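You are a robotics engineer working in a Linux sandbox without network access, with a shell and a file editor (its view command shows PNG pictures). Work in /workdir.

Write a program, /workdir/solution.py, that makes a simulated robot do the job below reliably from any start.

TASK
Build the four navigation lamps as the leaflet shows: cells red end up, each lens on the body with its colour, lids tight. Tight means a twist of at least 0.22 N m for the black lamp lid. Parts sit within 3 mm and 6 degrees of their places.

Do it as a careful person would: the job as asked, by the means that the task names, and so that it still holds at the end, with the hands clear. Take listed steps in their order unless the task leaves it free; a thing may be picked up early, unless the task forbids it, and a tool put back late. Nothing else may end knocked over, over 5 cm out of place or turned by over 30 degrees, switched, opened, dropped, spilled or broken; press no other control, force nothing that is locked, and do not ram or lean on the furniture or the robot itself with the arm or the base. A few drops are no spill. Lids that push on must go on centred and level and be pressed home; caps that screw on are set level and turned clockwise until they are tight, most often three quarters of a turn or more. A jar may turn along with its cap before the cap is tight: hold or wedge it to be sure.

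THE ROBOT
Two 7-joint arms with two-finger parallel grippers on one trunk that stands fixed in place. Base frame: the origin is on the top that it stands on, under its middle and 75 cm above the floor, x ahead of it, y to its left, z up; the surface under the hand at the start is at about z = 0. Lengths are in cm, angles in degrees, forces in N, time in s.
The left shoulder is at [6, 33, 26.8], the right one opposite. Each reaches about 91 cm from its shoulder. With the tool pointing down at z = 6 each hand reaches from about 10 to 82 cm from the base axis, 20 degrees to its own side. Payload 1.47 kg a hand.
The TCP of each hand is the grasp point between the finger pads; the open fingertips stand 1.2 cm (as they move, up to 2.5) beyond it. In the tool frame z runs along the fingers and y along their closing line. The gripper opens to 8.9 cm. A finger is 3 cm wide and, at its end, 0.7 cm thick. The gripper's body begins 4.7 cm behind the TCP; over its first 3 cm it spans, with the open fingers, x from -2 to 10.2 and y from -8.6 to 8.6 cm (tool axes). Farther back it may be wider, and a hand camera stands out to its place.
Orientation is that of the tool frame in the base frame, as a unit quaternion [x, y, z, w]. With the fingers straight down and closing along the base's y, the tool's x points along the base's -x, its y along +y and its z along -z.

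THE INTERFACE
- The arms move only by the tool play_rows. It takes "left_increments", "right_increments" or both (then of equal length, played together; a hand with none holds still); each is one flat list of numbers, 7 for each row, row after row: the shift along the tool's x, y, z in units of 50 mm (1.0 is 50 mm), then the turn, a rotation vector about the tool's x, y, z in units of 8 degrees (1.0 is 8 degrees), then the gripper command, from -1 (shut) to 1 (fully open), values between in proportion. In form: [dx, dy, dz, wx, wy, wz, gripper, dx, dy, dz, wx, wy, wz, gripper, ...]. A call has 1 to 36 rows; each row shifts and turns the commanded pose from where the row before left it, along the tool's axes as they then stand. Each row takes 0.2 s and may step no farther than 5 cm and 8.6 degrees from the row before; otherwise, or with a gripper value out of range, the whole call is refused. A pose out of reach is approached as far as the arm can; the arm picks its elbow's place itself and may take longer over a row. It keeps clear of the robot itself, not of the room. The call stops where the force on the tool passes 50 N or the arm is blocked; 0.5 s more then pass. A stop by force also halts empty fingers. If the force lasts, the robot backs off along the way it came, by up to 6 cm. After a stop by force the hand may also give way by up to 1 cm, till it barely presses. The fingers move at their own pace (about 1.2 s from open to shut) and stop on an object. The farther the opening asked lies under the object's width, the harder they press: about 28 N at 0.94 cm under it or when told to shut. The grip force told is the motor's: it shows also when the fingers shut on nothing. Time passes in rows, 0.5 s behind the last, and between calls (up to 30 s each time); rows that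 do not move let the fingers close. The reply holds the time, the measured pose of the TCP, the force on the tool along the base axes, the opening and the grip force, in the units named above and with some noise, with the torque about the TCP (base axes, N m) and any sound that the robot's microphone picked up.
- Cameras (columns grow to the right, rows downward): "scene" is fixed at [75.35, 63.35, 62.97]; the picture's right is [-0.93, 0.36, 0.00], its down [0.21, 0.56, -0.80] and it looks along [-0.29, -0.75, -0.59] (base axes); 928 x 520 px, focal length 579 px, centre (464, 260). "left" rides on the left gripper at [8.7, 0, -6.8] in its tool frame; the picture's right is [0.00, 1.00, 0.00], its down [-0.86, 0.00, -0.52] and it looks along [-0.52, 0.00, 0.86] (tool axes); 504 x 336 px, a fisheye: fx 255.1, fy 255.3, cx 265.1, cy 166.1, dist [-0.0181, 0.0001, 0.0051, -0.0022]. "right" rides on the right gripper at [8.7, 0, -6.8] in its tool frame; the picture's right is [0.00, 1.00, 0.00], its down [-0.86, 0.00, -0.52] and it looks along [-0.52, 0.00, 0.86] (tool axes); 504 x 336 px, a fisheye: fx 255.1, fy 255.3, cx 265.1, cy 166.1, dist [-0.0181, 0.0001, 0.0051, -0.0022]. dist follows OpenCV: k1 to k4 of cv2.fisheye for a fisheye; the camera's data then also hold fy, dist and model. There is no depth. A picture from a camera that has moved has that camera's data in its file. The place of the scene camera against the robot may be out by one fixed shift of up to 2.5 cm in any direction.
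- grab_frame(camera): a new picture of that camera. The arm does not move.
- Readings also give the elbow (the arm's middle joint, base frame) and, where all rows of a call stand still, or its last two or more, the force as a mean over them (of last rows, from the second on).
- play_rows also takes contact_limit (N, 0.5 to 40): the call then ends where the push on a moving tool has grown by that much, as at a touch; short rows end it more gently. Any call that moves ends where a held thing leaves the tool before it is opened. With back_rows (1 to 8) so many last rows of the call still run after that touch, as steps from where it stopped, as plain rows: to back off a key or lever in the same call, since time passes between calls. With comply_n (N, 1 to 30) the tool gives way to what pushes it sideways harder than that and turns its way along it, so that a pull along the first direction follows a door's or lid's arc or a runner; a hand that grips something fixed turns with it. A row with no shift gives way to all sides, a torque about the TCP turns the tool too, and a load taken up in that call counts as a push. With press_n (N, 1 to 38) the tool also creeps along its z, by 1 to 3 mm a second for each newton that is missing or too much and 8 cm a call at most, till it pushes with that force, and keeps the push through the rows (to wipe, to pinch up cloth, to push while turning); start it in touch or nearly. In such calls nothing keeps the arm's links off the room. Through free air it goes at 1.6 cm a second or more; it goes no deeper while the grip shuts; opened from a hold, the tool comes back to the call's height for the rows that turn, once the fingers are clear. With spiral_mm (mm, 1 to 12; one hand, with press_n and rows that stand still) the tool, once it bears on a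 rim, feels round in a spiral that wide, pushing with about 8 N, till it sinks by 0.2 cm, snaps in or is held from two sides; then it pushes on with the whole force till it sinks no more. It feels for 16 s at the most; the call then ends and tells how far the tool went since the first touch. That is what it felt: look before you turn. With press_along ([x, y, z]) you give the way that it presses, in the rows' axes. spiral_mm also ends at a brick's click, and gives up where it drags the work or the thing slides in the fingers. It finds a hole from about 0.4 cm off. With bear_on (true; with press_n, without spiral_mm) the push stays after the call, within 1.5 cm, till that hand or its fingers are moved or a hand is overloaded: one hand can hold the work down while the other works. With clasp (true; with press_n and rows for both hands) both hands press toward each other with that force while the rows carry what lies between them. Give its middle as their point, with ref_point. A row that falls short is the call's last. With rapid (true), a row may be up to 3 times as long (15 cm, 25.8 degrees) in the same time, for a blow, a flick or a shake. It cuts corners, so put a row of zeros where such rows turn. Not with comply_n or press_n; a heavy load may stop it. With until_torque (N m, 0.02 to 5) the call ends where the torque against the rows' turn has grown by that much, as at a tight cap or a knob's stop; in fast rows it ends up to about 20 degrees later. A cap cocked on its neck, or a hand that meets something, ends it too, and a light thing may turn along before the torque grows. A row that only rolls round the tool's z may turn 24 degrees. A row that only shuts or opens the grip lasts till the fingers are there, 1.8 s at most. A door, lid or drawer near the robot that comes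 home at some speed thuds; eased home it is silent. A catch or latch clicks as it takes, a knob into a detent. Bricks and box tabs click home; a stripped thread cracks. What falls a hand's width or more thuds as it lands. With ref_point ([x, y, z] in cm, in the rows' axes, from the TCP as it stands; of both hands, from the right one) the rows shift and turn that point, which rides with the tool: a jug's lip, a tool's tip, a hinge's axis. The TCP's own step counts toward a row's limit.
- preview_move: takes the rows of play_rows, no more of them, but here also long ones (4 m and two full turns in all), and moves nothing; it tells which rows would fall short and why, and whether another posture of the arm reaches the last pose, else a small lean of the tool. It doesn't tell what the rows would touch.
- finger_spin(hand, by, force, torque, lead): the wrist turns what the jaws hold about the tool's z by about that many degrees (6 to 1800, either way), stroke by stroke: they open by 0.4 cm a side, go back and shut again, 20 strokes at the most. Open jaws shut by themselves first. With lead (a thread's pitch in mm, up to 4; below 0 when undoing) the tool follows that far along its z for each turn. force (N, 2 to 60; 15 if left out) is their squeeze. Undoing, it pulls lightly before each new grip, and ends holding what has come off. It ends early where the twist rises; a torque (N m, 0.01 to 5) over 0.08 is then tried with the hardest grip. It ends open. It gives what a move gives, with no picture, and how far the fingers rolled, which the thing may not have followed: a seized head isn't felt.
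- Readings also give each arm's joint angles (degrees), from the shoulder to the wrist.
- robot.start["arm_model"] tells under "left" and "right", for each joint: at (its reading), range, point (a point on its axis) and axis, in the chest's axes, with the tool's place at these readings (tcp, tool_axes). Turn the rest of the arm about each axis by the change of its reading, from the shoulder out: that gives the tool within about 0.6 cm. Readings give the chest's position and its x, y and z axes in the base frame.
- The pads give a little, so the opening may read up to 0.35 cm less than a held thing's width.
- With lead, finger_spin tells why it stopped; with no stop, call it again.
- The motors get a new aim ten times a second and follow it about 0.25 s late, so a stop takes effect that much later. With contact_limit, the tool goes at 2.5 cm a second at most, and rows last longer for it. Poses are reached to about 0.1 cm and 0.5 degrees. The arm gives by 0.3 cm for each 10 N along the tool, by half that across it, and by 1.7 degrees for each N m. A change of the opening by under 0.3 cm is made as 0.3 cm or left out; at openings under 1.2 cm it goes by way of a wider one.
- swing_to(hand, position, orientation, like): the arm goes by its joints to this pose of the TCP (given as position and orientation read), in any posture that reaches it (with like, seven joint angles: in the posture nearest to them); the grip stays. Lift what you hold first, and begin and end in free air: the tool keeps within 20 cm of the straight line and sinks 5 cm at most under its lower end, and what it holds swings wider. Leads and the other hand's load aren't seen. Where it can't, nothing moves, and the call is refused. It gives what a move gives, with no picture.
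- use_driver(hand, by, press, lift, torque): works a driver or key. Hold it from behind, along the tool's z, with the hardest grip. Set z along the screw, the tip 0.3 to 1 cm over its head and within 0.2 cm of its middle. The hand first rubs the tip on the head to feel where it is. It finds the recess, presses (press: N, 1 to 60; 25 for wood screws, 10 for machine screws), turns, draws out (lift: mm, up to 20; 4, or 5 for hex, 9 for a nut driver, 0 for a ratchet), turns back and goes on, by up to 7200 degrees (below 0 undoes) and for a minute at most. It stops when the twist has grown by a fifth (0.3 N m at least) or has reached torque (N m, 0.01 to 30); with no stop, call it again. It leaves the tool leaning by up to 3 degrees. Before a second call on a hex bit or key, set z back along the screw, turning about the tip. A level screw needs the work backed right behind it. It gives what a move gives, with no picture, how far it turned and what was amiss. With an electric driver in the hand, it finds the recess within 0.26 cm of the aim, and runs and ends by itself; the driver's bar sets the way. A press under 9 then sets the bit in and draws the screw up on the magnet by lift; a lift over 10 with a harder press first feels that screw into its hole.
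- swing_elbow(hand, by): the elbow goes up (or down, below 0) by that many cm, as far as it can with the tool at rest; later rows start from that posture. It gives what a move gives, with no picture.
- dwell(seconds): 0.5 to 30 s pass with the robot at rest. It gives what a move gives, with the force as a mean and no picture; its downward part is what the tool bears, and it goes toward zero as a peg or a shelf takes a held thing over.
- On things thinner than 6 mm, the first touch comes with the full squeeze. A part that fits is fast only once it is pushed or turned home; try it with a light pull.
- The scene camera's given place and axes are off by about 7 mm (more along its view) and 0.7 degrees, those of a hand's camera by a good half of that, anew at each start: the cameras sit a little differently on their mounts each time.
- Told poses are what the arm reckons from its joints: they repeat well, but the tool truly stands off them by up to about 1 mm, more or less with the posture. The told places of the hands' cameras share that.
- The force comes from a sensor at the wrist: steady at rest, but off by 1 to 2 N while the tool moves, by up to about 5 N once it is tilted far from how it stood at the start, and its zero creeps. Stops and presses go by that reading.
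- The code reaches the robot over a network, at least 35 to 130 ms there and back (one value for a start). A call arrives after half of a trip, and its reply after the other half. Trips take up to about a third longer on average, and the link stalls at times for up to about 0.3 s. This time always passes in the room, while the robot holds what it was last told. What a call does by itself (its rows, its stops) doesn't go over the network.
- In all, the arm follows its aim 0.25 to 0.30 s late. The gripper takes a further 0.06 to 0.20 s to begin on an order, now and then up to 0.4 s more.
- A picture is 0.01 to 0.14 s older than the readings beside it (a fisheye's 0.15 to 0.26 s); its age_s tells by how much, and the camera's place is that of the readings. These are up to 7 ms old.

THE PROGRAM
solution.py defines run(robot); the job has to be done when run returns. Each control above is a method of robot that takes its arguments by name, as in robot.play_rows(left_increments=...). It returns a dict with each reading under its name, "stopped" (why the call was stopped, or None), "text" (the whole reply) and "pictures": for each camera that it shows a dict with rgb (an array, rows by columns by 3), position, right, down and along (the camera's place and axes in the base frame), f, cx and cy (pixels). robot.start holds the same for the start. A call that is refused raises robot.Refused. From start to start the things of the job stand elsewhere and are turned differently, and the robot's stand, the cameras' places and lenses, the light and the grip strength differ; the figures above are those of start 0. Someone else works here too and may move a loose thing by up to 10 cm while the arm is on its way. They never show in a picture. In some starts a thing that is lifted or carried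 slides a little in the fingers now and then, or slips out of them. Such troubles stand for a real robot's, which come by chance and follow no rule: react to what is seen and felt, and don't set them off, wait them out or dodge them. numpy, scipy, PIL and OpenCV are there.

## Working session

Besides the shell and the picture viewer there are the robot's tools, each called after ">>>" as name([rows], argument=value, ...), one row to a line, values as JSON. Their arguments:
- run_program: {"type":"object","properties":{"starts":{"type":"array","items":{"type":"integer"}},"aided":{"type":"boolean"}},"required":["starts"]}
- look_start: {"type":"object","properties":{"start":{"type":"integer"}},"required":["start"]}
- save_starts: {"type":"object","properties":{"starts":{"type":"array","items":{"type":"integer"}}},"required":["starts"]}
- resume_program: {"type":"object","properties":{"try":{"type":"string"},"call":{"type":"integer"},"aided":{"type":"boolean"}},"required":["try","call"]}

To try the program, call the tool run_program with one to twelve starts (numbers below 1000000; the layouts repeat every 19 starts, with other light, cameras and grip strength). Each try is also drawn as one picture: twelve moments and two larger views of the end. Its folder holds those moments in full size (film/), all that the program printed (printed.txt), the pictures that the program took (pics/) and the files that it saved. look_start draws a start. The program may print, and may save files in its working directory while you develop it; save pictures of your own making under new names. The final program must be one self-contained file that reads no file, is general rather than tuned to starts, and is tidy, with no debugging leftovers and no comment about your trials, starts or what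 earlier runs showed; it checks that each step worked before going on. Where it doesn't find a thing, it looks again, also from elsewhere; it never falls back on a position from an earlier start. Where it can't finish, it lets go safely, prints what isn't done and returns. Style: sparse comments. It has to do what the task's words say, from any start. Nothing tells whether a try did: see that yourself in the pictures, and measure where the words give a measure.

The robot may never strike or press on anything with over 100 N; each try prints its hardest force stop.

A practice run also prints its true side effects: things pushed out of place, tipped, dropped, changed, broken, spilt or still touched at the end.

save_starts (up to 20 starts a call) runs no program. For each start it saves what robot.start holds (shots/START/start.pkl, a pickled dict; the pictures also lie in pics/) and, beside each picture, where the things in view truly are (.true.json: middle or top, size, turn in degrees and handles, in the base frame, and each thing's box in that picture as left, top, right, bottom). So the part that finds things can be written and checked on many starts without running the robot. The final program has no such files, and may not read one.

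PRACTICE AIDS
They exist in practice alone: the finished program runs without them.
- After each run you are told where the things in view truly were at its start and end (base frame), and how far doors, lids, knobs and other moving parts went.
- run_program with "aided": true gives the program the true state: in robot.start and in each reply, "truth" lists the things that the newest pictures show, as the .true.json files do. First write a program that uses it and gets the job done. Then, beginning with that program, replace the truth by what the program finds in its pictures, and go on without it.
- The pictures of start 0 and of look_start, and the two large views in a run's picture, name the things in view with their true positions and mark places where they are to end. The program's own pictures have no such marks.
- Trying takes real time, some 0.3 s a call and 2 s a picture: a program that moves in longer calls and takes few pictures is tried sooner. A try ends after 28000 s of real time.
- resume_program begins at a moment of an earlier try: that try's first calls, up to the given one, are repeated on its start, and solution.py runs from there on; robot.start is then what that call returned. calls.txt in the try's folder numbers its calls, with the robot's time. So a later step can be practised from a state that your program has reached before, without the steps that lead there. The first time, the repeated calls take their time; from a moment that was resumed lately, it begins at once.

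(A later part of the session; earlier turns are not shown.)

```bash
cd /workdir && cat src/c_arm.py src/d_plan.py
```

```text
# ---------------------------------------------------------------- the arms

Pose = namedtuple("Pose", "at axes")
DOWN = np.diag([-1.0, 1.0, -1.0])
WIDE = 8.9
WRIST_BACK, WRIST_SIDE = 24.7, 7.6
HOPELESS = 100.0


def pointing_down(at, yaw, pitch=0.0):
    """At yaw 180 the camera is on the far side; a positive pitch leans the fingers toward it."""
    return Pose(np.array(at, float), turn(UP, yaw) @ DOWN @ turn((0, 1, 0), pitch))


def shifted(pose, by):
    return Pose(pose.at + by, pose.axes)


def at_height(pose, z):
    return shifted(pose, (z - pose.at[2]) * UP)


def wrapped(degrees):
    return (degrees + 180) % 360 - 180


def swing_and_yaw(axes):
    swing = tipping(-UP, axes[:, 2])
    flat = swing.T @ axes @ DOWN
    return cv2.Rodrigues(swing)[0].ravel(), np.degrees(np.arctan2(flat[1, 0], flat[0, 0]))


class Arm:
    def __init__(self, robot, side):
        self.robot, self.side, self.sign = robot, side, 1 if side == "left" else -1
        self.shoulder = np.add(robot.start["arm_model"][side]["point"][1], robot.start["chest position"])
        self.camera, self.opening, self.held, self.aim = Camera(), WIDE, None, None
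        self.read(robot.start)

    def read(self, reply, aim=None):
        """Takes the readings; the commanded pose is kept as long as the arm is seen to be there."""
        side = self.side
        self.pose = Pose(np.array(reply[side + "_position"], float),
                         Rotation.from_quat(reply[side + "_orientation"]).as_matrix())
        self.width, self.force = reply[side + "_gripper_width"], np.array(reply[side + "_contact_force"])
        self.torque, self.joints = np.array(reply[side + "_wrist_torque"]), reply[side + "_joint angles"]
        self.stopped, self.reply = reply["stopped"], reply
        there = (aim is not None and not self.stopped and np.linalg.norm(aim.at - self.pose.at) < 0.3
                 and np.trace(aim.axes.T @ self.pose.axes) > 2.9988)
        self.aim = aim if there else self.pose
        return there

    def azimuth(self, pose):
        d = pose.at - WRIST_BACK * pose.axes[:, 2] - self.shoulder
        return np.degrees(np.arctan2(d[1], d[0]))

    def bearing(self, pose):
        """How far the wrist is rolled from the middle of its range, anticlockwise from above."""
        return wrapped(swing_and_yaw(pose.axes)[1] - self.azimuth(pose) - 180)

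    def facing(self, at, bearing=0.0, pitch=0.0):
        return pointing_down(at, self.azimuth(Pose(np.array(at, float), DOWN)) + 180 + bearing, pitch)

    def stretch(self, pose):
        """A cost that grows as the wrist gets too near to the shoulder or too far from it."""
        along = pose.axes[:, 2]
        d = pose.at - WRIST_BACK * along - self.shoulder
        reach = np.linalg.norm(d - WRIST_SIDE * unit(d - (d @ along) * along))
        return max(reach - 60, 0) + max(20 - reach, 0) + HOPELESS * (not 13.5 < reach < 64.0)

    def strain(self, pose):
        roll = abs(self.bearing(pose))
        return self.stretch(pose) + roll / 200 + max(roll - 115, 0) / 10 + HOPELESS * (roll > 160)

    def raise_elbow(self):
        out = np.subtract(self.reply[self.side + "_elbow"], self.shoulder)
        if abs(out @ heading(self.azimuth(self.pose) + 90)) > 0.4 * out[2] + 1:
            try:
                self.read(self.robot.swing_elbow(hand=self.side, by=20), self.aim)
            except self.robot.Refused:
                pass

    def path(self, goals, step=4.8, roll=8.2):
        """Poses in steps along straight lines through the goals, rolling within the wrist's range."""
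        poses = [self.aim]
        bearing = self.sign * self.joints[6]
        bearing += wrapped(self.bearing(self.aim) - bearing)
        for goal in goals:
            start = poses[-1]
            (swing, yaw), end = swing_and_yaw(start.axes), swing_and_yaw(goal.axes)[0]
            spin = self.bearing(goal) - bearing + wrapped(self.azimuth(goal) - self.azimuth(start))
            bearing = self.bearing(goal)
            turning = np.hypot(1.1 * abs(spin), np.degrees(np.linalg.norm(end - swing)))
            turning += 0.5 * abs(spin) * min(np.linalg.norm(np.cross(swing, end)), 1.0)
            count = int(max(np.linalg.norm(goal.at - start.at) / step, turning / roll)) + 1
            for t in np.arange(1, count + 1) / count:
                axes = cv2.Rodrigues(swing + t * (end - swing))[0] @ turn(UP, yaw + t * spin) @ DOWN
                poses.append(Pose(start.at + t * (goal.at - start.at), axes))
        return poses

    def row(self, shift=(0, 0, 0), spin=(0, 0, 0)):
        grip = np.clip(self.opening / 4.46 - 1, -1, 1)
        return [float(v) for v in (*np.divide(shift, 5), *np.divide(spin, 8), grip)]

    def rows(self, poses):
        return [self.row((b.at - a.at) @ a.axes, np.degrees(Rotation.from_matrix(a.axes.T @ b.axes).as_rotvec()))
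                for a, b in zip(poses, poses[1:])]

    def play(self, rows, aim=None, **options):
        return self.read(self.robot.play_rows(**{self.side + "_increments": sum(rows, [])}, **options), aim)

    def go(self, *goals, step=4.8, rest=0, **options):
        """Moves through the goals; tells whether it got there."""
        poses = self.path(goals, step)
        poses += poses[-1:] * rest
        for i in range(0, len(poses) - 1, 36):
            there = self.play(self.rows(poses[i:i + 37]), poses[i:i + 37][-1], **options)
            if self.stopped:
                break
        return there

    def reaches(self, *goals):
        rows = self.rows(self.path(goals, 25.0, 40.0))
        try:
            return "every row is in reach" in self.robot.preview_move(**{self.side + "_increments": sum(rows, [])})
        except self.robot.Refused:
            return False

    def grip(self, opening):
        self.opening = opening
        self.play([self.row()], self.aim)

    def look(self):
        shot = Shot(self.robot.grab_frame(camera=self.side)["pictures"][self.side], self.camera, self.pose, self.width)
        shot.load = self.held and self.held.to_world(self.pose)
        return shot


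# ---------------------------------------------------------------- planning

Grasp = namedtuple("Grasp", "arm part pose opening")
CRUISE = 12.6
DETOUR = 12.0
MOST_LEAN = {"cell": 7.0, "ring": 26.0, "lens": 26.0, "lid": 3.5}


def cheapest_first(options, extra):
    """Yields (cost, option) in order; extra gives the share of the cost that is slow to reckon."""
    heap = [(cost, i, False, option) for i, (cost, option) in enumerate(options) if cost < HOPELESS]
    heapq.heapify(heap)
    while heap:
        cost, i, whole, option = heapq.heappop(heap)
        if not whole:
            heapq.heappush(heap, (cost + extra(option), i, True, option))
        elif cost < HOPELESS:
            yield cost, option


def frame_of(part):
    """The direction from which a part is taken, the point to pinch, and the room below that point."""
    shape = part.shape
    if abs(part.axis[2]) > 0.75:
        top = part.axis * np.sign(part.axis[2])
        return top, part.centre + top * (shape.height - shape.bite) / 2, shape.height - shape.bite / 2 - 0.24
    top = unit(UP - part.axis[2] * part.axis)
    return top, part.centre + part.axis * max(shape.height / 2 - 1.2, 0), shape.radius - 0.2


def grasp_pose(part, yaw, pitch):
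    top, pinch, room = frame_of(part)
    if abs(part.axis[2]) <= 0.75:
        along = np.degrees(np.arctan2(part.axis[1], part.axis[0]))
        yaw = along + 180 * round((yaw - along) / 180)
    axes = tipping(UP, top) @ pointing_down(pinch, yaw, pitch).axes
    cos, sin, _ = heading(abs(pitch))
    bite = part.shape.bite / 2
    aside = 0.0 if room - 1.5 * sin > bite * cos else np.clip(pitch / 25, -1, 1)
    bite = min(bite, (room - (1.5 - abs(aside)) * sin) / cos)
    return Pose(pinch - axes @ (-aside, 0, fingertip(2 * part.radius) - bite), axes)


def lean_of(held):
    """The pitch of the tool at which the held part is upright."""
    return float(np.degrees(np.arctan2(held.axis[0], -held.axis[2])))


def resting_pitch(held):
    """The pitch at which to set the held part down, and whether it is upright then."""
    lean = lean_of(held)
    return (lean, True) if -42 < lean < 63 else (lean - 90 * np.sign(lean), False)


def holding(held, foot, yaw):
    """The pose of the hand that has the held part upright, or else on its side, above this point."""
    pitch, upright = resting_pitch(held)
    axes = pointing_down(foot, yaw, pitch).axes
    axis = axes @ held.axis
    axes = tipping(axis, UP if upright else axis * (1, 1, 0)) @ axes
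    return Pose(foot + (held.height / 2 if upright else held.radius) * UP - axes @ held.centre, axes)


def cruising(pose, held=None):
    """The pose raised till the fingers and their load clear the posts."""
    low = -2.5 * pose.axes[2, 2] + 1.5 * abs(pose.axes[2, 0]) + 3.0 * abs(pose.axes[2, 1])
    if held:
        load = held.to_world(Pose(np.zeros(3), pose.axes))
        low = max(low, load.drop - load.centre[2])
    return at_height(pose, max(CRUISE + low, pose.at[2]))


def seat_point(rack, seat):
    return rack.spot(*seat[1:]) + SHAPES[seat[0]].seat * UP


def fits_directly(held):
    centred = held.kind != "lid" or abs(held.centre[0]) < 0.5
    return centred and abs(lean_of(held)) < MOST_LEAN[held.kind]


def grasps(bench, arms, parts, seat, relief=None):
    """Ways to take one of the parts with a view to that seat, cheapest first."""
    options, reliefs = [], {}
    for part in parts:
        upright, lying = part.axis[2] > 0.75, abs(part.axis[2]) <= 0.75
        along = np.degrees(np.arctan2(part.axis[1], part.axis[0]))
        for pitch in (0, 12, -12, 24, -24) if upright else (0, -35, 52, 60):
            for yaw in (along, along + 180) if lying else range(0, 360, 30 if pitch else 15):
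                pose = grasp_pose(part, yaw, pitch)
                held = part.to_tool(pose)
                rest, stands = resting_pitch(held)
                if not -42 < rest < 63:
                    continue
                cost = abs(pitch) / 8 * upright + 6 * abs(pose.axes[2, 1])
                for arm in arms:
                    onward = DETOUR * (1 if stands else 2.5)
                    if fits_directly(held):
                        there = arm.azimuth(Pose(seat_point(bench.rack, seat), DOWN)) + (180 if pitch >= 0 else 0)
                        onward = min(onward, arm.stretch(cruising(holding(held, seat_point(bench.rack, seat), there), held)))
                    reach = max(arm.stretch(cruising(pose, held)) - arm.stretch(pose), 0)
                    if onward + reach + arm.stretch(pose) < HOPELESS:
                        total = cost + onward + reach + arm.strain(pose) + 1.5 * (arm is not arms[0])
                        options += [(total + 2 * (gap < 1), Grasp(arm, part, pose, 2 * part.radius + gap)) for gap in (1.8, 0.9)]

    def crowding(grasp):
        if grasp.part not in reliefs:
            reliefs[grasp.part] = relief or Relief(bench, bench.solids(grasp.part))
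        return reliefs[grasp.part].crowding(grasp.pose, grasp.opening)

    return cheapest_first(options, crowding)


def seatings(bench, arm, seat):
    """Yaws at which the arm may put its load into that seat, best first."""
    rack, held, foot = bench.rack, arm.held, seat_point(bench.rack, seat)
    if not fits_directly(held):
        return iter(())
    relief = Relief(bench, [s for s in bench.solids() if np.linalg.norm((s.centre - rack.spot(seat[1]))[:2]) > 2])
    now, options = arm.bearing(arm.aim), []
    for yaw in (rack.yaw, rack.yaw + 180) if held.kind == "cell" else range(0, 360, 15):
        pose = cruising(holding(held, foot, yaw), held)
        if held.kind == "lid":
            options.append((arm.stretch(pose) + abs(arm.bearing(pose) - 130) / 30 + HOPELESS * (arm.bearing(pose) > 145), yaw))
        else:
            options.append((arm.strain(pose) + abs(arm.bearing(pose) - now) / 200, yaw))
    return (yaw for cost, yaw in cheapest_first(options, lambda y: relief.crowding(holding(held, foot, y), 2 * held.radius + 1.4))
            if cost < 2 * DETOUR)


def resting_places(bench, arm, arms, seat):
    """Poses in which to set the load down on a free, level spot, so as to take it better from there."""
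    held, relief = arm.held, Relief(bench, bench.solids())
    size = max(held.radius, 0 if resting_pitch(held)[1] else held.height / 2)
    ground = bench.ground
    level = cv2.dilate(relief.height, disc(size + 1.5)) - cv2.erode(ground, disc(size + 1.5)) < 0.05
    roomy = cv2.dilate(relief.height, disc(size + 3.5)) < PLATE_TOP + 0.3
    inland = cv2.erode(bench.free.astype(np.uint8), disc(size + 4.0), borderValue=0) > 0
    spots = (GRID + ground[..., None] * UP)[::8, ::8][(level & roomy & inland)[::8, ::8]]
    target = seat_point(bench.rack, seat)
    taker = min(arms, key=lambda a: a.stretch(cruising(Pose(target, DOWN))))
    if arm.stretch(Pose(target * (1, 1, 0) + 19 * UP, DOWN)) < 4:
        taker = arm

    def awkwardness(spot):
        hand = Pose(spot + 12 * UP, DOWN)
        return arm.stretch(hand) + taker.stretch(hand) + (np.linalg.norm(spot - arm.aim.at) + np.linalg.norm(spot - target)) / 20

    options = []
    for spot in sorted(spots, key=awkwardness)[:60]:
        for yaw in range(0, 360, 30):
            pose = holding(held, spot, yaw)
            options.append((awkwardness(spot) + arm.strain(pose) + arm.stretch(cruising(pose, held)), pose))

    def onward(pose):
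        part = held.to_world(pose)
        cost = relief.crowding(pose, 2 * held.radius + 1.4)
        if part.axis[2] < 0.75 and cost < DETOUR:
            cost += next(grasps(bench, [arm], [part], seat, relief), (HOPELESS,))[0] - DETOUR
        return cost

    return (pose for _, pose in cheapest_first(options, onward))
```

```bash
cd /workdir && cat src/e_job.py
```

```text
# ---------------------------------------------------------------- the job

# Viewpoints of the left hand (x, y, z, yaw, pitch); the right hand takes their mirror images.
SURVEY = ((38, 42, 26, 180, 0), (34, 32, 26, 110, 10), (54, 42, 25, -100, 10), (64, 32, 23, 180, 10),
          (58, 20, 25, 90, 10), (44, 18, 25, 60, 0), (50, 6, 24, 170, 0))
LID_TORQUE = 0.36


class GiveUp(Exception):
    pass


class Job:
    def __init__(self, robot):
        self.robot = robot
        self.arms = [Arm(robot, "right"), Arm(robot, "left")]
        self.bench = Bench([arm.shoulder for arm in self.arms])
        self.rack = self.bench.rack
        self.tight = set()

    # ---- getting about

    def use(self, arm):
        """The arm at work is the first of the two; the other one waits at its own side."""
        if arm is not self.arms[0]:
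            self.park(self.arms[0])
            self.arms.reverse()

    def park(self, arm):
        self.travel(arm, arm.facing((40, 43 * arm.sign, 26)), rest=0)

    def route(self, arm, goal):
        """Waypoints up, across and down that keep the hand and its load above all on the way."""
        relief, points = Relief(self.bench, self.bench.solids()), hand_points(round(max(arm.opening, arm.width), 1))
        if arm.held:
            points = np.concatenate([points, arm.held.rims()])
        start, end = cruising(arm.aim, arm.held), cruising(goal, arm.held)
        for _ in range(3):
            across = arm.path([start, end], 2.5)[len(arm.path([start], 2.5)) - 1:]
            lack = max(relief.depth(pose, points)[-1] for pose in across) + 0.5
            if lack <= 0:
                break
            start, end = (at_height(p, max(p.at[2], min(start.at[2], end.at[2]) + lack + 1.0)) for p in (start, end))
        return [start] * (2 if start.at[2] > arm.aim.at[2] + 0.5 else 0) + [end] * (2 if end.at[2] > goal.at[2] + 0.5 else 0) + [goal]

    def travel(self, arm, goal, rest=2):
        arm.raise_elbow()
        return arm.go(*self.route(arm, goal), rest=rest)

    def view(self, arm, pose):
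        self.travel(arm, pose)
        return arm.look()

    # ---- finding things

    def sweep(self, arm, twist=0):
        self.use(arm)
        arm.opening = WIDE
        return [self.view(arm, pointing_down((x, y * arm.sign, z), (yaw + twist) * arm.sign, pitch))
                for x, y, z, yaw, pitch in SURVEY]

    def calibrate(self, arm, shots):
        """Finds the rack, and on it the camera's colour cast and the error of its mount."""
        if self.rack.search(shots, known=self.rack.colours[0] is not None) < 0.4:
            return []
        close = [self.view(arm, arm.facing(self.rack.origin + z * UP, bearing * arm.sign, pitch))
                 for bearing, z, pitch in ((110, 15.5, 0), (35, 17, 20), (-35, 16, -15), (-110, 15.5, 0))]
        self.rack.balance(close)
        if self.rack.fit(close + shots[-1:], (8, 6, 4, 3, 2, 1.5, 1.5), calibrate=True) < 0.7:
            arm.camera.__init__()
            return []
        self.rack.read_colours(close)
        return close

    def survey(self):
        self.park(self.arms[1])
        shots = []
        for arm in list(self.arms):
            for twist in (0, 25, -10):
                wide = self.sweep(arm, twist)
                close = self.calibrate(arm, wide)
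                if close:
                    break
            else:
                raise GiveUp("the rack was not found")
            shots += wide + close
        self.bench.map_ground(shots)
        self.bench.spot_wanted(shots)
        self.bench.map_holder(shots)

    def look_round(self, arm, point):
        """Pictures of a place from three sides."""
        self.use(arm)
        arm.opening = WIDE
        point = np.array([np.clip(point[0], 34, 66), np.clip(point[1], -48, 48), 22.0])
        while arm.stretch(Pose(point, DOWN)) > 1 and np.linalg.norm(point - arm.shoulder) > 40:
            point -= unit(point - arm.shoulder) * (1, 1, 0)
        first = np.sign(arm.bearing(arm.aim)) or 1
        poses = [arm.facing(point, bearing * first) for bearing in (110, 0, -110)]
        return [self.view(arm, shifted(pose, 2.0 * pose.axes[:, 0])) for pose in poses]

    def search_near(self, arm, point):
        shots = self.look_round(arm, point)
        if np.linalg.norm((point - self.rack.origin)[:2]) < 16:
            self.find_rack(arm, shots)
        self.bench.forget_gone(shots)
        self.bench.spot_wanted(shots, np.linalg.norm(GRID[..., :2] - point[:2], axis=-1) < 24)

    def search_all(self, twist):
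        shots = [shot for arm in list(self.arms) for shot in self.sweep(arm, twist)]
        self.bench.forget_gone(shots)
        self.bench.spot_wanted(shots)

    def sight_rack(self, shots, reaches=(4, 2.5, 1.5, 1.5)):
        before = self.rack.origin, self.rack.yaw
        if self.rack.fit(shots, reaches) > 0.62:
            return True
        self.rack.origin, self.rack.yaw = before
        return False

    def find_rack(self, arm, shots):
        before = self.rack.origin, self.rack.yaw
        for attempt in range(3):
            if self.sight_rack(shots):
                return
            if self.rack.search(shots, known=True) > 0.3 and self.sight_rack(shots, (8, 6, 4, 3, 2, 1.5)):
                return
            self.rack.origin, self.rack.yaw = before
            shots = shots[-3:] + [self.view(arm, arm.facing(before[0] * (1, 1, 0) + (-4, 0, 24 + attempt), bearing))
                                  for bearing in (-90 + 20 * attempt, 20 * attempt, 90)]
        raise GiveUp("the rack was lost from sight")

    # ---- handling

    def refine(self, part, shots):
        """The part's pose from fresh pictures, or None if it isn't there."""
        solids = self.bench.solids(part)
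        new, agree = fit_part(part, shots, solids, fine=(3.0, 2.0, 1.5, 1.5), shift=0.3, tilt=5.0)
        if agree < 0.6 and len(shots) > 1:
            new, agree = locate(part, shots, solids)
        if agree < 0.45 or min(likeness(new, [shot], solids)[0] for shot in shots) < 0.25:
            return None
        if angle(new.axis, UP) < 2.5:
            new = fit_part(new.moved(new.centre, UP), shots, solids, fine=(1.5, 1.5), tilt=0.01)[0]
        part.centre, part.axis = new.centre, new.axis
        return part

    def take(self, grasp):
        """Looks at the part from two sides, then grips it and lifts it; tells whether it is in the hand."""
        arm, part, pose, arm.opening = grasp
        planned = replace(part)
        side = -np.sign(arm.bearing(pose) - arm.bearing(arm.aim)) or 1
        side *= 1 if abs(arm.bearing(pose) + 70 * side) < 125 else -1
        over = cruising(Pose(part.centre, DOWN)).at
        aside = arm.facing(over, arm.bearing(pose) + 70 * side)
        if arm.stretch(aside) > 3.5:
            aside = cruising(Pose(pose.at, turn(pose.axes[:, 2], -50 * side) @ pose.axes))
        shots = [self.view(arm, aside)]
        gone = self.bench.forget_gone(shots)
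        if gone:
            self.search_near(arm, gone[0].centre)
            return False
        back = shifted(pose, (frame_of(part)[1][2] + 4.0 - pose.at[2] + 2.5) * UP)
        shots.append(self.view(arm, back))
        if not self.refine(part, shots):
            self.lose(arm, part)
            return False
        if np.linalg.norm(part.centre - planned.centre) > 0.6 or angle(part.axis, planned.axis) > 9:
            return False
        tilt = tipping(planned.axis, part.axis)
        pose = Pose(part.centre + tilt @ (pose.at - planned.centre), tilt @ pose.axes)
        arm.go(shifted(pose, (part.shape.bite + 1.3) * UP))
        arm.go(pose, step=0.5, rest=2, contact_limit=4)
        if arm.pose.at[2] > pose.at[2] + 0.45:
            self.mark_obstacle(arm, part)
            arm.go(back)
            return False
        shots.append(arm.look())
        before = part.centre
        if not self.refine(part, shots) or np.linalg.norm(part.centre - before) > 0.35:
            arm.go(back)
            self.lose(arm, part)
            return False
        arm.grip(0.0)
        if abs(arm.width - 2 * part.radius) > 0.3:
            arm.grip(grasp.opening)
            arm.go(back)
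            self.lose(arm, part)
            return False
        held = part.to_tool(arm.pose)
        arm.held = held.moved(held.centre * (1, 0, 1), held.axis * (1, 0, 1))
        self.bench.parts.remove(part)
        arm.go(shifted(arm.aim, 2.5 * UP), step=1.5)
        return self.still_held(arm)

    def mark_obstacle(self, arm, part):
        """Something under a finger stopped the hand: later grasps keep away from there."""
        for side in (-1, 1):
            tip = arm.pose.at + arm.pose.axes @ (0, side * (arm.width / 2 + 0.4), fingertip(arm.width))
            self.bench.bumps.append(column(tip, 0.3, 0.0, tip[2]))

    def lose(self, arm, part):
        self.bench.parts.remove(part)
        self.search_near(arm, part.centre)

    def still_held(self, arm):
        if arm.width > 2 * arm.held.radius - 0.5 and not (arm.stopped and "left the" in arm.stopped):
            return True
        where, arm.held = arm.pose.at, None
        arm.opening = 0.0
        arm.go(cruising(arm.aim))
        self.search_near(arm, where)
        return False

    def check_hold(self, arm, shot):
        """Measures how the load sits in the fingers; tells whether it has moved there."""
        was, shot.load = shot.load, None
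        solids, frame = self.bench.solids(), arm.pose.axes
        now, agree = fit_part(was, [shot], solids, (), (2.0, 1.5, 1.5), (0.03, 0.05, 0.04), (0.3, 0.4, 0.3), frame)
        free, better = max((fit_part(was.moved(was.centre + drop * frame[:, 2]), [shot], solids, coarse, (3.0, 2.0, 1.5, 1.5),
                                     (0.5, 0.05, 0.5), (1.0, 15.0, 1.0), frame)
                            for drop, coarse in ((0.0, ()), (0.3, (12, 8, 5, 3)))), key=lambda fit: fit[1])
        slid = better > agree + 0.12
        shot.load = free if slid else now
        arm.held = shot.load.to_tool(arm.pose)
        return slid

    def let_go(self, arm, rise):
        arm.grip(2 * arm.held.radius + 1.3)
        part, arm.held = arm.held.to_world(arm.pose), None
        arm.go(shifted(arm.aim, rise * UP), step=2.5, rest=2)
        return part

    def set_down(self, arm, seat):
        """Puts the load on a free spot, from where it can be taken anew."""
        places = itertools.islice(resting_places(self.bench, arm, self.arms, seat), 0, 60, 3)
        pose = next((p for p in places if arm.reaches(cruising(arm.aim, arm.held), cruising(p, arm.held), p)), None)
        if pose is None:
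            raise GiveUp(f"there was no place for the {arm.held.name}")
        foot, yaw = arm.held.to_world(pose), swing_and_yaw(pose.axes)[1]
        foot = foot.centre - foot.drop * UP
        self.travel(arm, shifted(pose, 2.0 * UP))
        if not self.still_held(arm):
            return
        if self.check_hold(arm, arm.look()):
            pose = holding(arm.held, foot, yaw)
            arm.go(shifted(pose, 2.0 * UP))
        arm.go(shifted(pose, 0.6 * UP), step=1.5)
        arm.go(shifted(pose, -0.4 * UP), step=0.2, contact_limit=2.5)
        part = self.let_go(arm, 4.0)
        self.bench.parts.append(part)

    def push_home(self, arm, pose):
        """Lowers the load into its seat; gives how far it stayed above that pose."""
        shape = arm.held.shape
        above = shifted(pose, (shape.entry - shape.seat + 0.7) * UP)
        arm.go(above, step=2.0, rest=2)
        miss = (above.at - arm.pose.at) * (1, 1, 0)
        pose = shifted(pose, miss * (np.linalg.norm(miss) > 0.04))
        arm.go(shifted(pose, (shape.entry - shape.seat + 0.4) * UP), shifted(pose, -0.2 * UP), step=0.35, contact_limit=5)
        return arm.pose.at[2] - pose.at[2]

    def feel_home(self, arm, pose):
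        """Searches for the seat by touch; gives how far the load then stays above that pose."""
        down = [float(v) for v in -UP @ arm.aim.axes]
        arm.play([arm.row()] * 3, press_n=7, spiral_mm=4, press_along=down)
        return arm.pose.at[2] - pose.at[2]

    def insert(self, arm, seat):
        """Puts the load into its seat; the load stays in the hand if that can't be done from this grip."""
        kind = seat[0]
        for attempt in range(4):
            yaw = next((y for y in itertools.islice(seatings(self.bench, arm, seat), 3)
                        for pose in [holding(arm.held, seat_point(self.rack, seat), y)]
                        if arm.reaches(cruising(arm.aim, arm.held), cruising(pose, arm.held), pose)), None)
            if yaw is None:
                return
            self.travel(arm, cruising(holding(arm.held, seat_point(self.rack, seat), yaw), arm.held))
            if not self.still_held(arm):
                return
            shot = arm.look()
            slid = self.check_hold(arm, shot)
            if not self.sight_rack([shot]):
                self.find_rack(arm, [shot])
                continue
            if slid and attempt < 3:
                continue
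            pose = holding(arm.held, seat_point(self.rack, seat), self.rack.yaw + 180 * round((yaw - self.rack.yaw) / 180)
                           if kind == "cell" else yaw)
            arm.go(cruising(pose, arm.held))
            short, allowed = self.push_home(arm, pose), {"lens": 0.22, "lid": 0.8}.get(kind, 0.8)
            if short > allowed and self.still_held(arm):
                short = self.feel_home(arm, pose)
            if not arm.held or not self.still_held(arm):
                return
            if short <= allowed:
                break
            arm.go(cruising(arm.aim, arm.held), step=2.0)
        else:
            return
        if kind == "lid":
            self.screw(arm, seat)
        part = self.let_go(arm, 4.0)
        self.confirm(arm, seat, part)

    def screw(self, arm, seat):
        """Turns the lid down in long strokes, then tightens it."""
        free, turned = 2 * arm.held.radius + 1.0, 0.0
        for stroke in range(3):
            rows = int((arm.bearing(arm.pose) + 150) / 24)
            axis = [float(v) for v in (self.rack.spot(seat[1]) - arm.pose.at) * (1, 1, 0) @ arm.pose.axes]
            start = arm.bearing(arm.pose)
            arm.play([arm.row(spin=(0, 0, 24))] * rows, press_n=2.5, until_torque=0.3)
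            turned += start - arm.bearing(arm.pose)
            early = arm.stopped
            arm.grip(free)
            height = seat_point(self.rack, seat)[2] + arm.held.height / 2 + arm.held.centre[2] + max(0.3 - turned / 3600, 0)
            arm.go(Pose(self.rack.spot(seat[1]) * (1, 1, 0) + height * UP, tipping(arm.aim.axes[:, 2], -UP) @ arm.aim.axes))
            back = (140 if stroke < 2 and not early else 70) - arm.bearing(arm.pose)
            rows = int(abs(back) / 23) + 1
            aim = Pose(arm.aim.at, turn(UP, back) @ arm.aim.axes)
            arm.play([arm.row(spin=(0, 0, -back / rows))] * rows, aim)
            if early or stroke == 2:
                break
            arm.grip(0.0)
        for attempt in range(2):
            arm.read(self.robot.finger_spin(hand=arm.side, by=1200 - turned + 300, force=30, torque=LID_TORQUE, lead=1.0))
            turned += arm.reply["fingers rolled"]
            if "torque" in arm.reply["text"].split("stopped")[-1][:80]:
                self.tight.add(seat)
                break

    def confirm(self, arm, seat, part):
        """Checks in a picture that the part sits in its seat."""
        shot = arm.look()
        self.rack.filled[seat] = part.colour
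        self.sight_rack([shot])
        want = self.rack.seated(seat)
        solids = [s for s in self.rack.solids(seat) if s.radius < 0.5 or seat[0] == "cell" or np.linalg.norm((s.centre - want.centre)[:2]) > 2]
        got, agree = fit_part(want, [shot], solids, fine=(3.0, 2.0, 1.5), shift=0.3, tilt=3.0)
        self.checked = (got.centre - want.centre, angle(got.axis, UP), agree, likeness(got, [shot], solids))

    def fill(self, seat):
        kind, lamp, _ = seat
        colour = self.rack.colours[lamp] if kind == "lens" else None
        searches = 0
        for _ in range(14):
            parts = [part for part in self.bench.parts if part.kind == kind and colour in (None, part.colour)]
            if not parts:
                if searches == 2:
                    return
                self.search_all(20 * searches)
                searches += 1
                continue
            for _, grasp in itertools.islice(grasps(self.bench, self.arms, parts, seat), 12):
                self.use(grasp.arm)
                if grasp.arm.reaches(cruising(grasp.arm.aim), cruising(grasp.pose), grasp.pose):
                    break
            else:
                return
            arm = grasp.arm
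            if self.take(grasp):
                self.insert(arm, seat)
                if arm.held:
                    self.set_down(arm, seat)
            if seat in self.rack.filled:
                return

    def seats(self, kind):
        """The seats for a kind of part, those farthest from these parts first."""
        places = [part.centre for part in self.bench.parts if part.kind == kind] or [self.rack.origin]
        arm = min(self.arms, key=lambda a: np.linalg.norm(a.shoulder - np.mean(places, 0)))
        seats = [(kind, lamp, side) for lamp in range(4) for side in ((-1, 1) if kind == "cell" else (0,))]
        return sorted(seats, key=lambda seat: -np.linalg.norm(self.rack.spot(*seat[1:]) - arm.shoulder))

    def build(self):
        self.survey()
        for kind in SHAPES:
            for seat in self.seats(kind):
                self.fill(seat)
                if seat not in self.rack.filled:
                    raise GiveUp(f"a {kind} could not be fitted")


def run(robot):
    job = Job(robot)
    try:
        job.build()
    except GiveUp as reason:
        print("Not done:", reason)
    job.park(job.arms[0])
```

```bash
cd /workdir && cat src/b_vision.py
```

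```text
# ---------------------------------------------------------------- pictures

class Camera:
    """What is learnt about one hand camera: the error of its mount and its colour cast."""

    def __init__(self):
        self.shift, self.twist, self.gains = np.zeros(3), np.eye(3), np.ones(3, np.float32)


class Shot:
    """One fisheye picture, with the pose and opening of the hand that took it."""

    def __init__(self, picture, camera, pose, opening):
        self.camera, self.pose, self.boxes = camera, pose, finger_boxes(opening)
        self.raw = np.asarray(picture["rgb"], np.float32)
        self.told = np.array(picture["position"], float)
        u, _, vt = np.linalg.svd(np.column_stack([picture["right"], picture["down"], picture["along"]]))
        self.told_axes = u @ vt
        self.focal = np.array([picture["f"], picture["fy"]])
        self.middle = np.array([picture["cx"], picture["cy"]])
        self.dist = np.r_[np.asarray(picture["dist"], float)[::-1], 1.0]
        self.maps = self.gains = self.load = None

    @property
    def eye(self):
        return self.told + self.told_axes @ self.camera.shift

    @property
    def axes(self):
        return self.told_axes @ self.camera.twist

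    def project(self, points):
        q = (points - self.eye) @ self.axes
        r = np.hypot(q[..., 0], q[..., 1]) + 1e-12
        t = np.minimum(np.arctan2(r, q[..., 2]), 1.5)
        return q[..., :2] * (t * np.polyval(self.dist, t * t) / r)[..., None] * self.focal + self.middle

    def ray(self, pixels):
        m = (np.asarray(pixels, float) - self.middle) / self.focal
        d = np.linalg.norm(m, axis=-1, keepdims=True) + 1e-12
        t = d
        for _ in range(4):
            t = d / np.polyval(self.dist, t * t)
        return np.concatenate([m / d * np.sin(t), np.cos(t)], -1) @ self.axes.T

    def on_level(self, pixel, z):
        d = self.ray(pixel)
        return self.eye + d * (z - self.eye[2]) / min(d[2], -1e-3)

    def sees(self, points, solids=(), margin=0.1):
        uv = self.project(points)
        rows, cols = self.raw.shape[:2]
        ok = (uv[:, 0] > 4) & (uv[:, 0] < cols - 5) & (uv[:, 1] > 4) & (uv[:, 1] < rows - 20)
        ok &= np.linalg.norm((uv - self.middle) / self.focal, axis=1) < 0.98
        rest = np.flatnonzero(ok & (uv[:, 1] > 0.55 * rows))
        if len(rest):
            start = (points[rest] - self.pose[0]) @ self.pose[1]
            way = (self.eye - self.pose[0]) @ self.pose[1] - start + 1e-9
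            t = (self.boxes[:, :, None] + np.array([-1, 1])[:, None, None] * (0.1, -0.03, 0.1) - start) / way
            ok[rest] = ~(np.maximum(t.min(1).max(-1), 0.02) < t.max(1).min(-1)).any(0)
        for solid in solids:
            if ok.any():
                ok &= ~solid.hides(points, self.eye, margin)
        return ok

    def sample(self, name, uv):
        flat = uv.reshape(-1, uv.shape[-2], 2).astype(np.float32)
        image = self.map(name)
        out = cv2.remap(image, flat, None, cv2.INTER_LINEAR, borderMode=cv2.BORDER_REPLICATE)
        return out.reshape(uv.shape[:-1] + image.shape[2:])

    def map(self, name):
        if self.gains is not self.camera.gains:
            self.gains = self.camera.gains
            self.maps = colour_maps(np.minimum(self.raw * self.gains, 255 * self.gains.min()))
        return self.maps[name]

    def plan_view(self, names, grid):
        """Maps sampled at a grid of points, NaN where these are out of view."""
        seen = self.sees(grid.reshape(-1, 3), [self.load] if self.load else ()).reshape(grid.shape[:2])
        uv = self.project(grid)
        return [np.where(seen, self.sample(name, uv), np.nan) for name in names]


def colour_maps(rgb):
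    """The picture, and for each colour of the scene how well each pixel matches it (0 to 1)."""
    soft = cv2.GaussianBlur(rgb, (0, 0), 0.7)
    r, g, b = (soft[..., i] + 8 for i in range(3))
    warm, cool = np.log(r / g), np.log(b / g)
    table = 1 - ramp(np.hypot(warm + 0.23, cool - 0.08), 0.08, 0.14)
    value = soft.max(2)
    level = value / (np.percentile(value[table > 0.5], 65) if table.sum() > 500 else 130.0)
    grey = 1 - ramp(np.hypot(warm - 0.03, cool + 0.06), 0.10, 0.18)
    red = ramp(warm, 0.4, 0.7) * ramp(cool + warm * 0.5, -0.4, -0.1)
    blue = ramp(cool, 0.16, 0.34) * (1 - ramp(warm, 0.3, 0.6))
    maps = dict(
        rgb=rgb, value=rgb.max(2), pale=rgb.min(2), red=red, blue=blue, table=table * ramp(level, 0.2, 0.35),
        green=ramp(-warm, 0.1, 0.4) * ramp(-cool, 0.06, 0.22),
        yellow=ramp(-cool - 0.7 * warm, 0.45, 0.75) * ramp(warm, -0.1, 0.1),
        white=grey * ramp(level, 0.5, 0.8),
        black=np.maximum(grey * (1 - ramp(level, 0.75, 1.0)), 1 - ramp(level, 0.26, 0.4)),
        wood=(1 - ramp(np.hypot(warm - 0.2, (cool + 0.4) * 0.6), 0.09, 0.15)) * ramp(level, 0.35, 0.5),
        led=ramp(-cool, 0.12, 0.35) * ramp(level, 0.5, 0.7) * (1 - ramp(warm, 0.3, 0.5)),
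        cell=np.maximum(np.maximum(red, blue), ramp(warm + 2 * np.minimum(cool, 0.1), 0.12, 0.3) * ramp(warm, 0.03, 0.12)))
    return {name: np.ascontiguousarray(m, np.float32) for name, m in maps.items()}


# ---------------------------------------------------------------- outline fitting

def rim(centre, axis, radius, count):
    """Points, tangents and outward directions of a circle."""
    out = radials(axis, count)
    return np.stack([centre + radius * out, np.cross(axis, out), out])


def flanks(solid, eye, count):
    """The same for the two straight sides of a cylinder's silhouette."""
    d = eye - solid.centre
    d = d - (d @ solid.axis) * solid.axis
    reach = np.linalg.norm(d)
    if reach < 1.3 * solid.radius:
        return np.zeros((3, 0, 3))
    c, side = solid.radius / reach, np.cross(solid.axis, d / reach)
    out = np.repeat([c * d / reach + s * np.sqrt(1 - c * c) * side for s in (-1, 1)], count, axis=0)
    along = np.tile(np.linspace(-0.4, 0.4, count), 2)[:, None] * solid.height * solid.axis
    return np.stack([solid.centre + along + solid.radius * out, np.broadcast_to(solid.axis, out.shape), out])


def facing(line, eye):
    return (line[2] * unit(eye - line[0])).sum(1)


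def silhouette(solid, eye, count=28):
    lines = [flanks(solid, eye, int(np.clip(solid.height / solid.radius * count / 7, 2, count / 2)))]
    for end, sign in ((solid.top, 1), (solid.foot, -1)):
        line = rim(end, solid.axis, solid.radius, count)
        lines.append(line[:, (facing(line, eye) > 0) != (sign * solid.axis @ (eye - end) > 0)])
    return np.concatenate(lines, 1)


def outline(part, eye):
    """The silhouette of a part and the edges that show within it."""
    count = 24 if part.kind == "cell" else 48
    lines = [silhouette(part, eye, count)]
    sign = 1 if part.axis @ (eye - part.centre) > 0 else -1
    end = part.top if sign > 0 else part.foot
    if sign * part.axis @ unit(eye - end) > 0.25:
        line = rim(end, part.axis, part.radius, count)
        if part.kind in ("ring", "lens"):
            lines.append(line[:, facing(line, eye) > 0])
        if sign > 0 or part.kind != "cell":
            lines += [rim(end + sign * rise * part.axis, part.axis, r, count if r > 1 else 12) for r, rise in part.shape.marks]
    if part.kind == "cell":
        line = rim(part.foot + CELL_RED_FROM * part.axis, part.axis, part.radius, count)
        lines.append(line[:, facing(line, eye) > 0.2])
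    return np.concatenate(lines, 1)


def normals(shot, line):
    """Pixels of an outline, their outward normals, and how far each moves outward per cm of shift."""
    uv = shot.project(line[0])
    slope = (shot.project(line[0][None] + 0.01 * np.eye(3)[:, None]) - uv) / 0.01
    t = np.einsum("knc,nk->nc", slope, line[1])
    n = unit(np.column_stack([t[:, 1], -t[:, 0]]))
    gain = np.einsum("knc,nc->nk", slope, n)
    flip = np.where((gain * line[2]).sum(1) < 0, -1, 1)[:, None]
    return uv, n * flip, gain * flip


def find_edges(shot, line, name, sign, reach, least):
    """Searches across an outline for edges; gives the points, gains, offsets (px) and which were found."""
    if not line.shape[1]:
        return line[0], line[0], np.zeros(0), np.zeros(0, bool)
    uv, n, gain = normals(shot, line)
    steps = np.arange(-reach - 2.5, reach + 2.51, 0.5)
    profile = shot.sample(name, uv[:, None] + steps[:, None] * n[:, None])
    slope = 2 * gaussian_filter1d(profile, 1.4, axis=1, order=1, mode="nearest")
    slope = np.linalg.norm(slope, axis=2) if slope.ndim == 3 else slope * sign
    peak = (slope[:, 1:-1] >= slope[:, :-2]) & (slope[:, 1:-1] > slope[:, 2:]) & (np.abs(steps[1:-1]) <= reach)
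    worth = np.where(peak, slope[:, 1:-1], 0) / (1 + (steps[1:-1] / reach) ** 2)
    i, k = np.arange(len(uv)), 1 + worth.argmax(1)
    a, b, c = slope[i, k - 1], slope[i, k], slope[i, k + 1]
    offset = steps[k] + 0.25 * np.clip((a - c) / np.minimum(a - 2 * b + c, -1e-6), -1, 1)
    return line[0], gain, offset, peak[i, k - 1] & (b > least)


def robust_step(rows, offsets, scale, prior, pull):
    """Least squares with outliers weighted down; prior holds the inverse spread of each unknown."""
    step = np.zeros(rows.shape[1])
    for spread in (4 * scale, 2 * scale, scale, scale):
        w = 1 / (1 + ((offsets - rows @ step) / spread) ** 2) / max(1.0, 2 * scale) ** 2
        step = np.linalg.solve(rows.T @ (rows * w[:, None]) + np.diag(prior ** 2),
                               rows.T @ (w * offsets) + prior ** 2 * pull)
    return step


def solids_for(shot, solids, part):
    """Those solids that may hide the part in this picture."""
    way = unit(part.centre - shot.eye)
    near = []
    for solid in list(solids) + ([shot.load] if shot.load else []):
        d = solid.centre - shot.eye
        if np.linalg.norm(d - (d @ way) * way) < np.hypot(solid.radius, solid.height / 2) + 3.6:
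            near.append(solid)
    return near


def visible(part, shot, line, solids):
    seen = shot.sees(line[0], solids)
    if part.kind == "cell" and abs(part.axis[2]) > 0.8:
        seen &= line[0, :, 2] > HOLDER_TOP + 0.2
    return seen


def paint(part):
    return {"cell": "cell", "lid": "black"}.get(part.kind, part.colour)


def fit_part(start, shots, solids, coarse=(), fine=(2.0, 1.5, 1.5), shift=1.0, tilt=20.0, frame=np.eye(3), pivot=None):
    """Refines a pose on the part's colour (coarse reaches, px), then on all its edges (fine reaches).

    shift and tilt tell how far off the given pose may be, along the frame's axes and about them at the pivot.
    Gives the part and the share of its edges that agree.
    """
    prior = 1 / np.r_[np.ones(3) * shift, np.ones(3) * np.radians(tilt)]
    pivot = start.centre if pivot is None else pivot
    near = [solids_for(shot, solids, start) for shot in shots]
    part, change, found = start, np.zeros(6), 0.0
    for stage, reach in enumerate(tuple(coarse) + tuple(fine)):
        rough = stage < len(coarse)
        search = (paint(part), -1, reach, 0.06) if rough else ("rgb", 0, reach, 4.0)
        rows, offsets, total = [np.zeros((0, 6))], [np.zeros(0)], 0
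        for shot, hiding in zip(shots, near):
            line = silhouette(part, shot.eye) if rough else outline(part, shot.eye)
            points, gain, offset, ok = find_edges(shot, line[:, visible(part, shot, line, hiding)], *search)
            lever = points - pivot - frame @ change[:3]
            rows.append(np.hstack([gain @ frame, np.cross(lever, gain) @ frame])[ok])
            offsets.append(offset[ok])
            total += len(ok)
        rows, offsets = np.concatenate(rows), np.concatenate(offsets)
        if len(offsets) < 8:
            return part, 0.0
        step = robust_step(rows, offsets, max(0.35, reach / 4), prior, -change)
        change = change + step
        spin = cv2.Rodrigues(frame @ change[3:])[0]
        part = start.moved(pivot + frame @ change[:3] + spin @ (start.centre - pivot), spin @ start.axis)
        found = np.sum(np.abs(offsets - rows @ step) < 0.7) / total
    return part, float(found)


def locate(guess, shots, solids):
    """The pose that fits best near a rough guess, and the share of its edges that agree."""
    flat = guess.kind in ("ring", "lid")
    rough = fit_part(guess, shots, solids, (9, 6, 4, 3), (), 2.0, 0.5 if flat else 30.0)[0]
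    fits = [fit_part(rough, shots, solids, fine=(3.0, 2.0, 1.5))]
    if flat and 0.25 < fits[0][1] < 0.8:
        fits += [fit_part(rough.moved(rough.centre, rough.axis + 0.33 * way), shots, solids, fine=(3.0, 2.0, 1.5))
                 for way in radials(rough.axis, 5)]
    return max(fits, key=lambda fit: fit[1])


def contrast(part, shot, solids):
    """How much more the part's colour shows just inside its silhouette than outside; None if hidden."""
    line = silhouette(part, shot.eye, 16)
    seen = visible(part, shot, line, solids)
    if seen.mean() < 0.4:
        return None
    uv, n, _ = normals(shot, line[:, seen])
    depth = np.clip(0.26 * shot.focal[0] / np.linalg.norm(part.centre - shot.eye), 1.8, 5.0)
    inside, outside = shot.sample(paint(part), np.stack([uv - depth * n, uv + depth * n]))
    score = float(np.mean(inside - 0.6 * outside))
    view = unit(shot.eye - part.centre)
    if part.kind == "cell":
        near = unit(np.cross(part.axis, np.cross(view, part.axis))) * part.radius
        spots = shot.project(part.foot + near + np.outer([2.2, 2.9, 4.1, 4.5], part.axis))[None]
        ends = (shot.sample("blue", spots) - shot.sample("red", spots))[0] * (1, 1, -1, -1)
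        score += 0.5 * (float(np.mean(ends if abs(part.axis @ view) < 0.95 else
                                      ends[2:] if part.axis @ view > 0 else ends[:2])) - 0.8)
    elif part.kind == "ring" and abs(part.axis @ view) > 0.5:
        face = part.top if part.axis @ view > 0 else part.foot
        leds = ramp(shot.sample("led", shot.project(rim(face, part.axis, 1.25, 40)[0])[None]).mean(), 0.05, 0.3)
        score += 0.4 * (leds - 0.6) * np.sign(part.axis @ view)
    return score


def likeness(part, shots, solids):
    """The mean contrast over the pictures that show the part, and their number."""
    scores = [s for s in (contrast(part, shot, solids_for(shot, solids, part)) for shot in shots) if s is not None]
    return (float(np.mean(scores)) if scores else 0.0), len(scores)


# ---------------------------------------------------------------- the rack

class Rack:
    """The plate with the four lamp bodies, and the parts that sit in them."""
    SPOTS = np.array([[-6.0, -5.0, 0], [-6.0, 5.0, 0], [6.0, -5.0, 0], [6.0, 5.0, 0]])
    WELL, TOP, POST = 1.18, 5.6, 11.0

    def __init__(self):
        self.origin, self.yaw = np.zeros(3), 0.0
        self.colours = [None] * 4
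        self.filled = {}

    def spot(self, lamp, side=0):
        return self.origin + turn(UP, self.yaw) @ (self.SPOTS[lamp] + (side * self.WELL, 0, 0))

    def corners(self, margin=0.0):
        return self.origin + (np.sign(self.SPOTS) * np.add((11.5, 10.2, 0), margin)) @ turn(UP, self.yaw).T

    def seated(self, seat, colour=None):
        kind, lamp, side = seat
        shape = SHAPES[kind]
        return Part.make(kind, colour or self.filled[seat], self.spot(lamp, side) + (shape.seat + shape.height / 2) * UP)

    def solids(self, skip=None):
        out = []
        for lamp in range(4):
            spot = self.spot(lamp)
            out.append(column(spot, 2.55, spot[2] + 1.7, spot[2] + 5.2))
            out.append(column(spot, 2.15, spot[2] + 5.2, spot[2] + self.TOP))
            out.append(column(spot, 0.25, spot[2] + self.TOP, spot[2] + self.POST))
        return out + [self.seated(seat) for seat in self.filled if seat != skip]

    def outline(self, shot):
        """Visible edges of the bodies, each with its outward direction toward the brighter side."""
        eye, solids, lines = shot.eye, self.solids(), []
        for lamp in range(4):
            spot = self.spot(lamp)
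            foot = rim(spot + 1.17 * UP, UP, 2.97, 36)
            shoulder = rim(spot + 5.12 * UP, UP, 2.57, 36)
            low, high = rim(spot + 2.9 * UP, UP, 2.6, 30), rim(spot + 3.52 * UP, UP, 2.57, 30)
            low[2] *= -1
            own = [foot[:, facing(foot, eye) > 0], shoulder[:, facing(shoulder, eye) < -0.05],
                   flanks(column(spot, 2.57, spot[2] + 3.7, spot[2] + 5.1), eye, 4),
                   low[:, facing(low, eye) < -0.35], high[:, facing(high, eye) > 0.35]]
            own += [rim(self.spot(lamp, side) + self.TOP * UP, UP, 0.725, 20) for side in (-1, 1)
                    if ("cell", lamp, side) not in self.filled]
            line = np.concatenate(own, 1)
            body = solids[3 * lamp:3 * lamp + 2]
            others = solids[:3 * lamp] + solids[3 * lamp + 2:] + ([shot.load] if shot.load else [])
            seen = shot.sees(line[0], solids_for(shot, others, body[0]), 0.08)
            lines.append(line[:, seen & ~body[0].hides(line[0], eye, -0.05) & ~body[1].hides(line[0], eye, -0.05)])
        return np.concatenate(lines, 1)

    def fit(self, shots, reaches=(4, 2.5, 1.5, 1.5), calibrate=False):
        """Fits its place, and on request the camera's mount; gives the share of edges that agree."""
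        camera, loose = shots[0].camera, 1.0 if calibrate else 1e4
        prior = np.r_[0.3, 0.3, 1.0 if calibrate else 8.0, 3.0, np.full(3, 2.0 * loose), np.full(3, 80.0 * loose)]
        found = 0.0
        for reach in reaches:
            rows, offsets, total = [], [], 0
            for shot in shots:
                points, gain, offset, ok = find_edges(shot, self.outline(shot), "value", 1, reach, 2.5)
                rows.append(np.column_stack([gain, np.cross(points - self.origin, gain)[:, 2], -gain @ shot.told_axes,
                                             -np.cross(points - shot.eye, gain) @ shot.told_axes])[ok])
                offsets.append(offset[ok])
                total += len(ok)
            rows, offsets = np.concatenate(rows), np.concatenate(offsets)
            if len(offsets) < 30:
                return 0.0
            pull = np.r_[0, 0, -self.origin[2], 0, -camera.shift, -Rotation.from_matrix(camera.twist).as_rotvec()]
            step = robust_step(rows, offsets, max(0.3, reach / 5), prior, pull * np.r_[[1] * 4, [calibrate] * 6])
            self.origin, self.yaw = self.origin + step[:3], self.yaw + np.degrees(step[3])
            if calibrate:
                camera.shift = camera.shift + step[4:7]
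                camera.twist = Rotation.from_rotvec(step[7:]).as_matrix() @ camera.twist
            found = np.sum(np.abs(offsets - rows @ step) < 0.7) / total
        return float(found)

    def search(self, shots, known=False):
        """Looks for a pale plate with four dark feet in a plan view; gives how well the best place matches."""
        grid = GRID[::2, ::2] + 1.2 * UP
        views = np.array([shot.plan_view(["pale"], grid)[0] for shot in shots])
        seen = ~np.isnan(views).all(0)
        pale = np.nan_to_num(views).max(0)
        pale = np.where(seen, pale, np.median(pale[seen])).astype(np.float32)
        x, y = np.meshgrid(*[np.arange(-34, 35) * 0.5] * 2, indexing="ij")
        best = (-1.0, None, None)
        for yaw in range(0, 180, 3):
            c, s, _ = heading(yaw)
            u, v = np.abs(c * x + s * y), np.abs(c * y - s * x)
            plate = (u < 11.3) & (v < 10.0)
            model = np.where(np.hypot(u - 6, v - 5) < 2.9, -2.0, np.where(plate, 1.0, -0.3))
            used = (u < 12.8) & (v < 11.5)
            model = ((model - model[used].mean()) * used).astype(np.float32)
            match = cv2.filter2D(pale, -1, model)
            mean = cv2.filter2D(pale, -1, (used / used.sum()).astype(np.float32))
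            power = cv2.filter2D(pale * pale, -1, used.astype(np.float32)) - used.sum() * mean ** 2
            match /= np.sqrt((np.maximum(power, 0) + used.sum() * 200.0) * (model ** 2).sum())
            i, j = np.unravel_index(match.argmax(), match.shape)
            if match[i, j] > best[0]:
                best = (float(match[i, j]), grid[i, j] * (1, 1, 0), yaw)
        self.origin = best[1]
        self.yaw = self.yaw + (best[2] - self.yaw + 90) % 180 - 90 if known else float(best[2])
        return best[0]

    def balance(self, shots):
        """Sets the camera's colour gains so that the plate is grey."""
        spots = np.array([(x, y, PLATE_TOP) for x in np.linspace(-10, 10, 15) for y in np.linspace(-8, 8, 13)
                          if np.hypot(abs(x) - 6, abs(y) - 5) > 3.8]) @ turn(UP, self.yaw).T + self.origin
        pixels = []
        for shot in shots:
            uv = np.round(shot.project(spots[shot.sees(spots, self.solids(), 0.6)])).astype(int)
            pixels.append(shot.raw[uv[:, 1], uv[:, 0]] + 1)
        pixels = np.concatenate(pixels)
        shots[0].camera.gains = np.median(pixels[:, 1:2] / pixels, axis=0).astype(np.float32)

    def read_colours(self, shots):
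        votes = np.zeros((4, 4))
        for lamp, shot in itertools.product(range(4), shots):
            band = rim(self.spot(lamp) + 3.2 * UP, UP, 2.6, 40)
            points = band[0][(facing(band, shot.eye) > 0.35) & shot.sees(band[0], self.solids(), 0.0)]
            if len(points):
                votes[lamp] += [shot.sample(c, shot.project(points)[None]).sum() for c in COLOURS]
        votes /= votes.sum(1, keepdims=True) + 1e-6
        order = max(itertools.permutations(range(4)), key=lambda p: votes[range(4), p].sum())
        self.colours = [COLOURS[i] for i in order]
```

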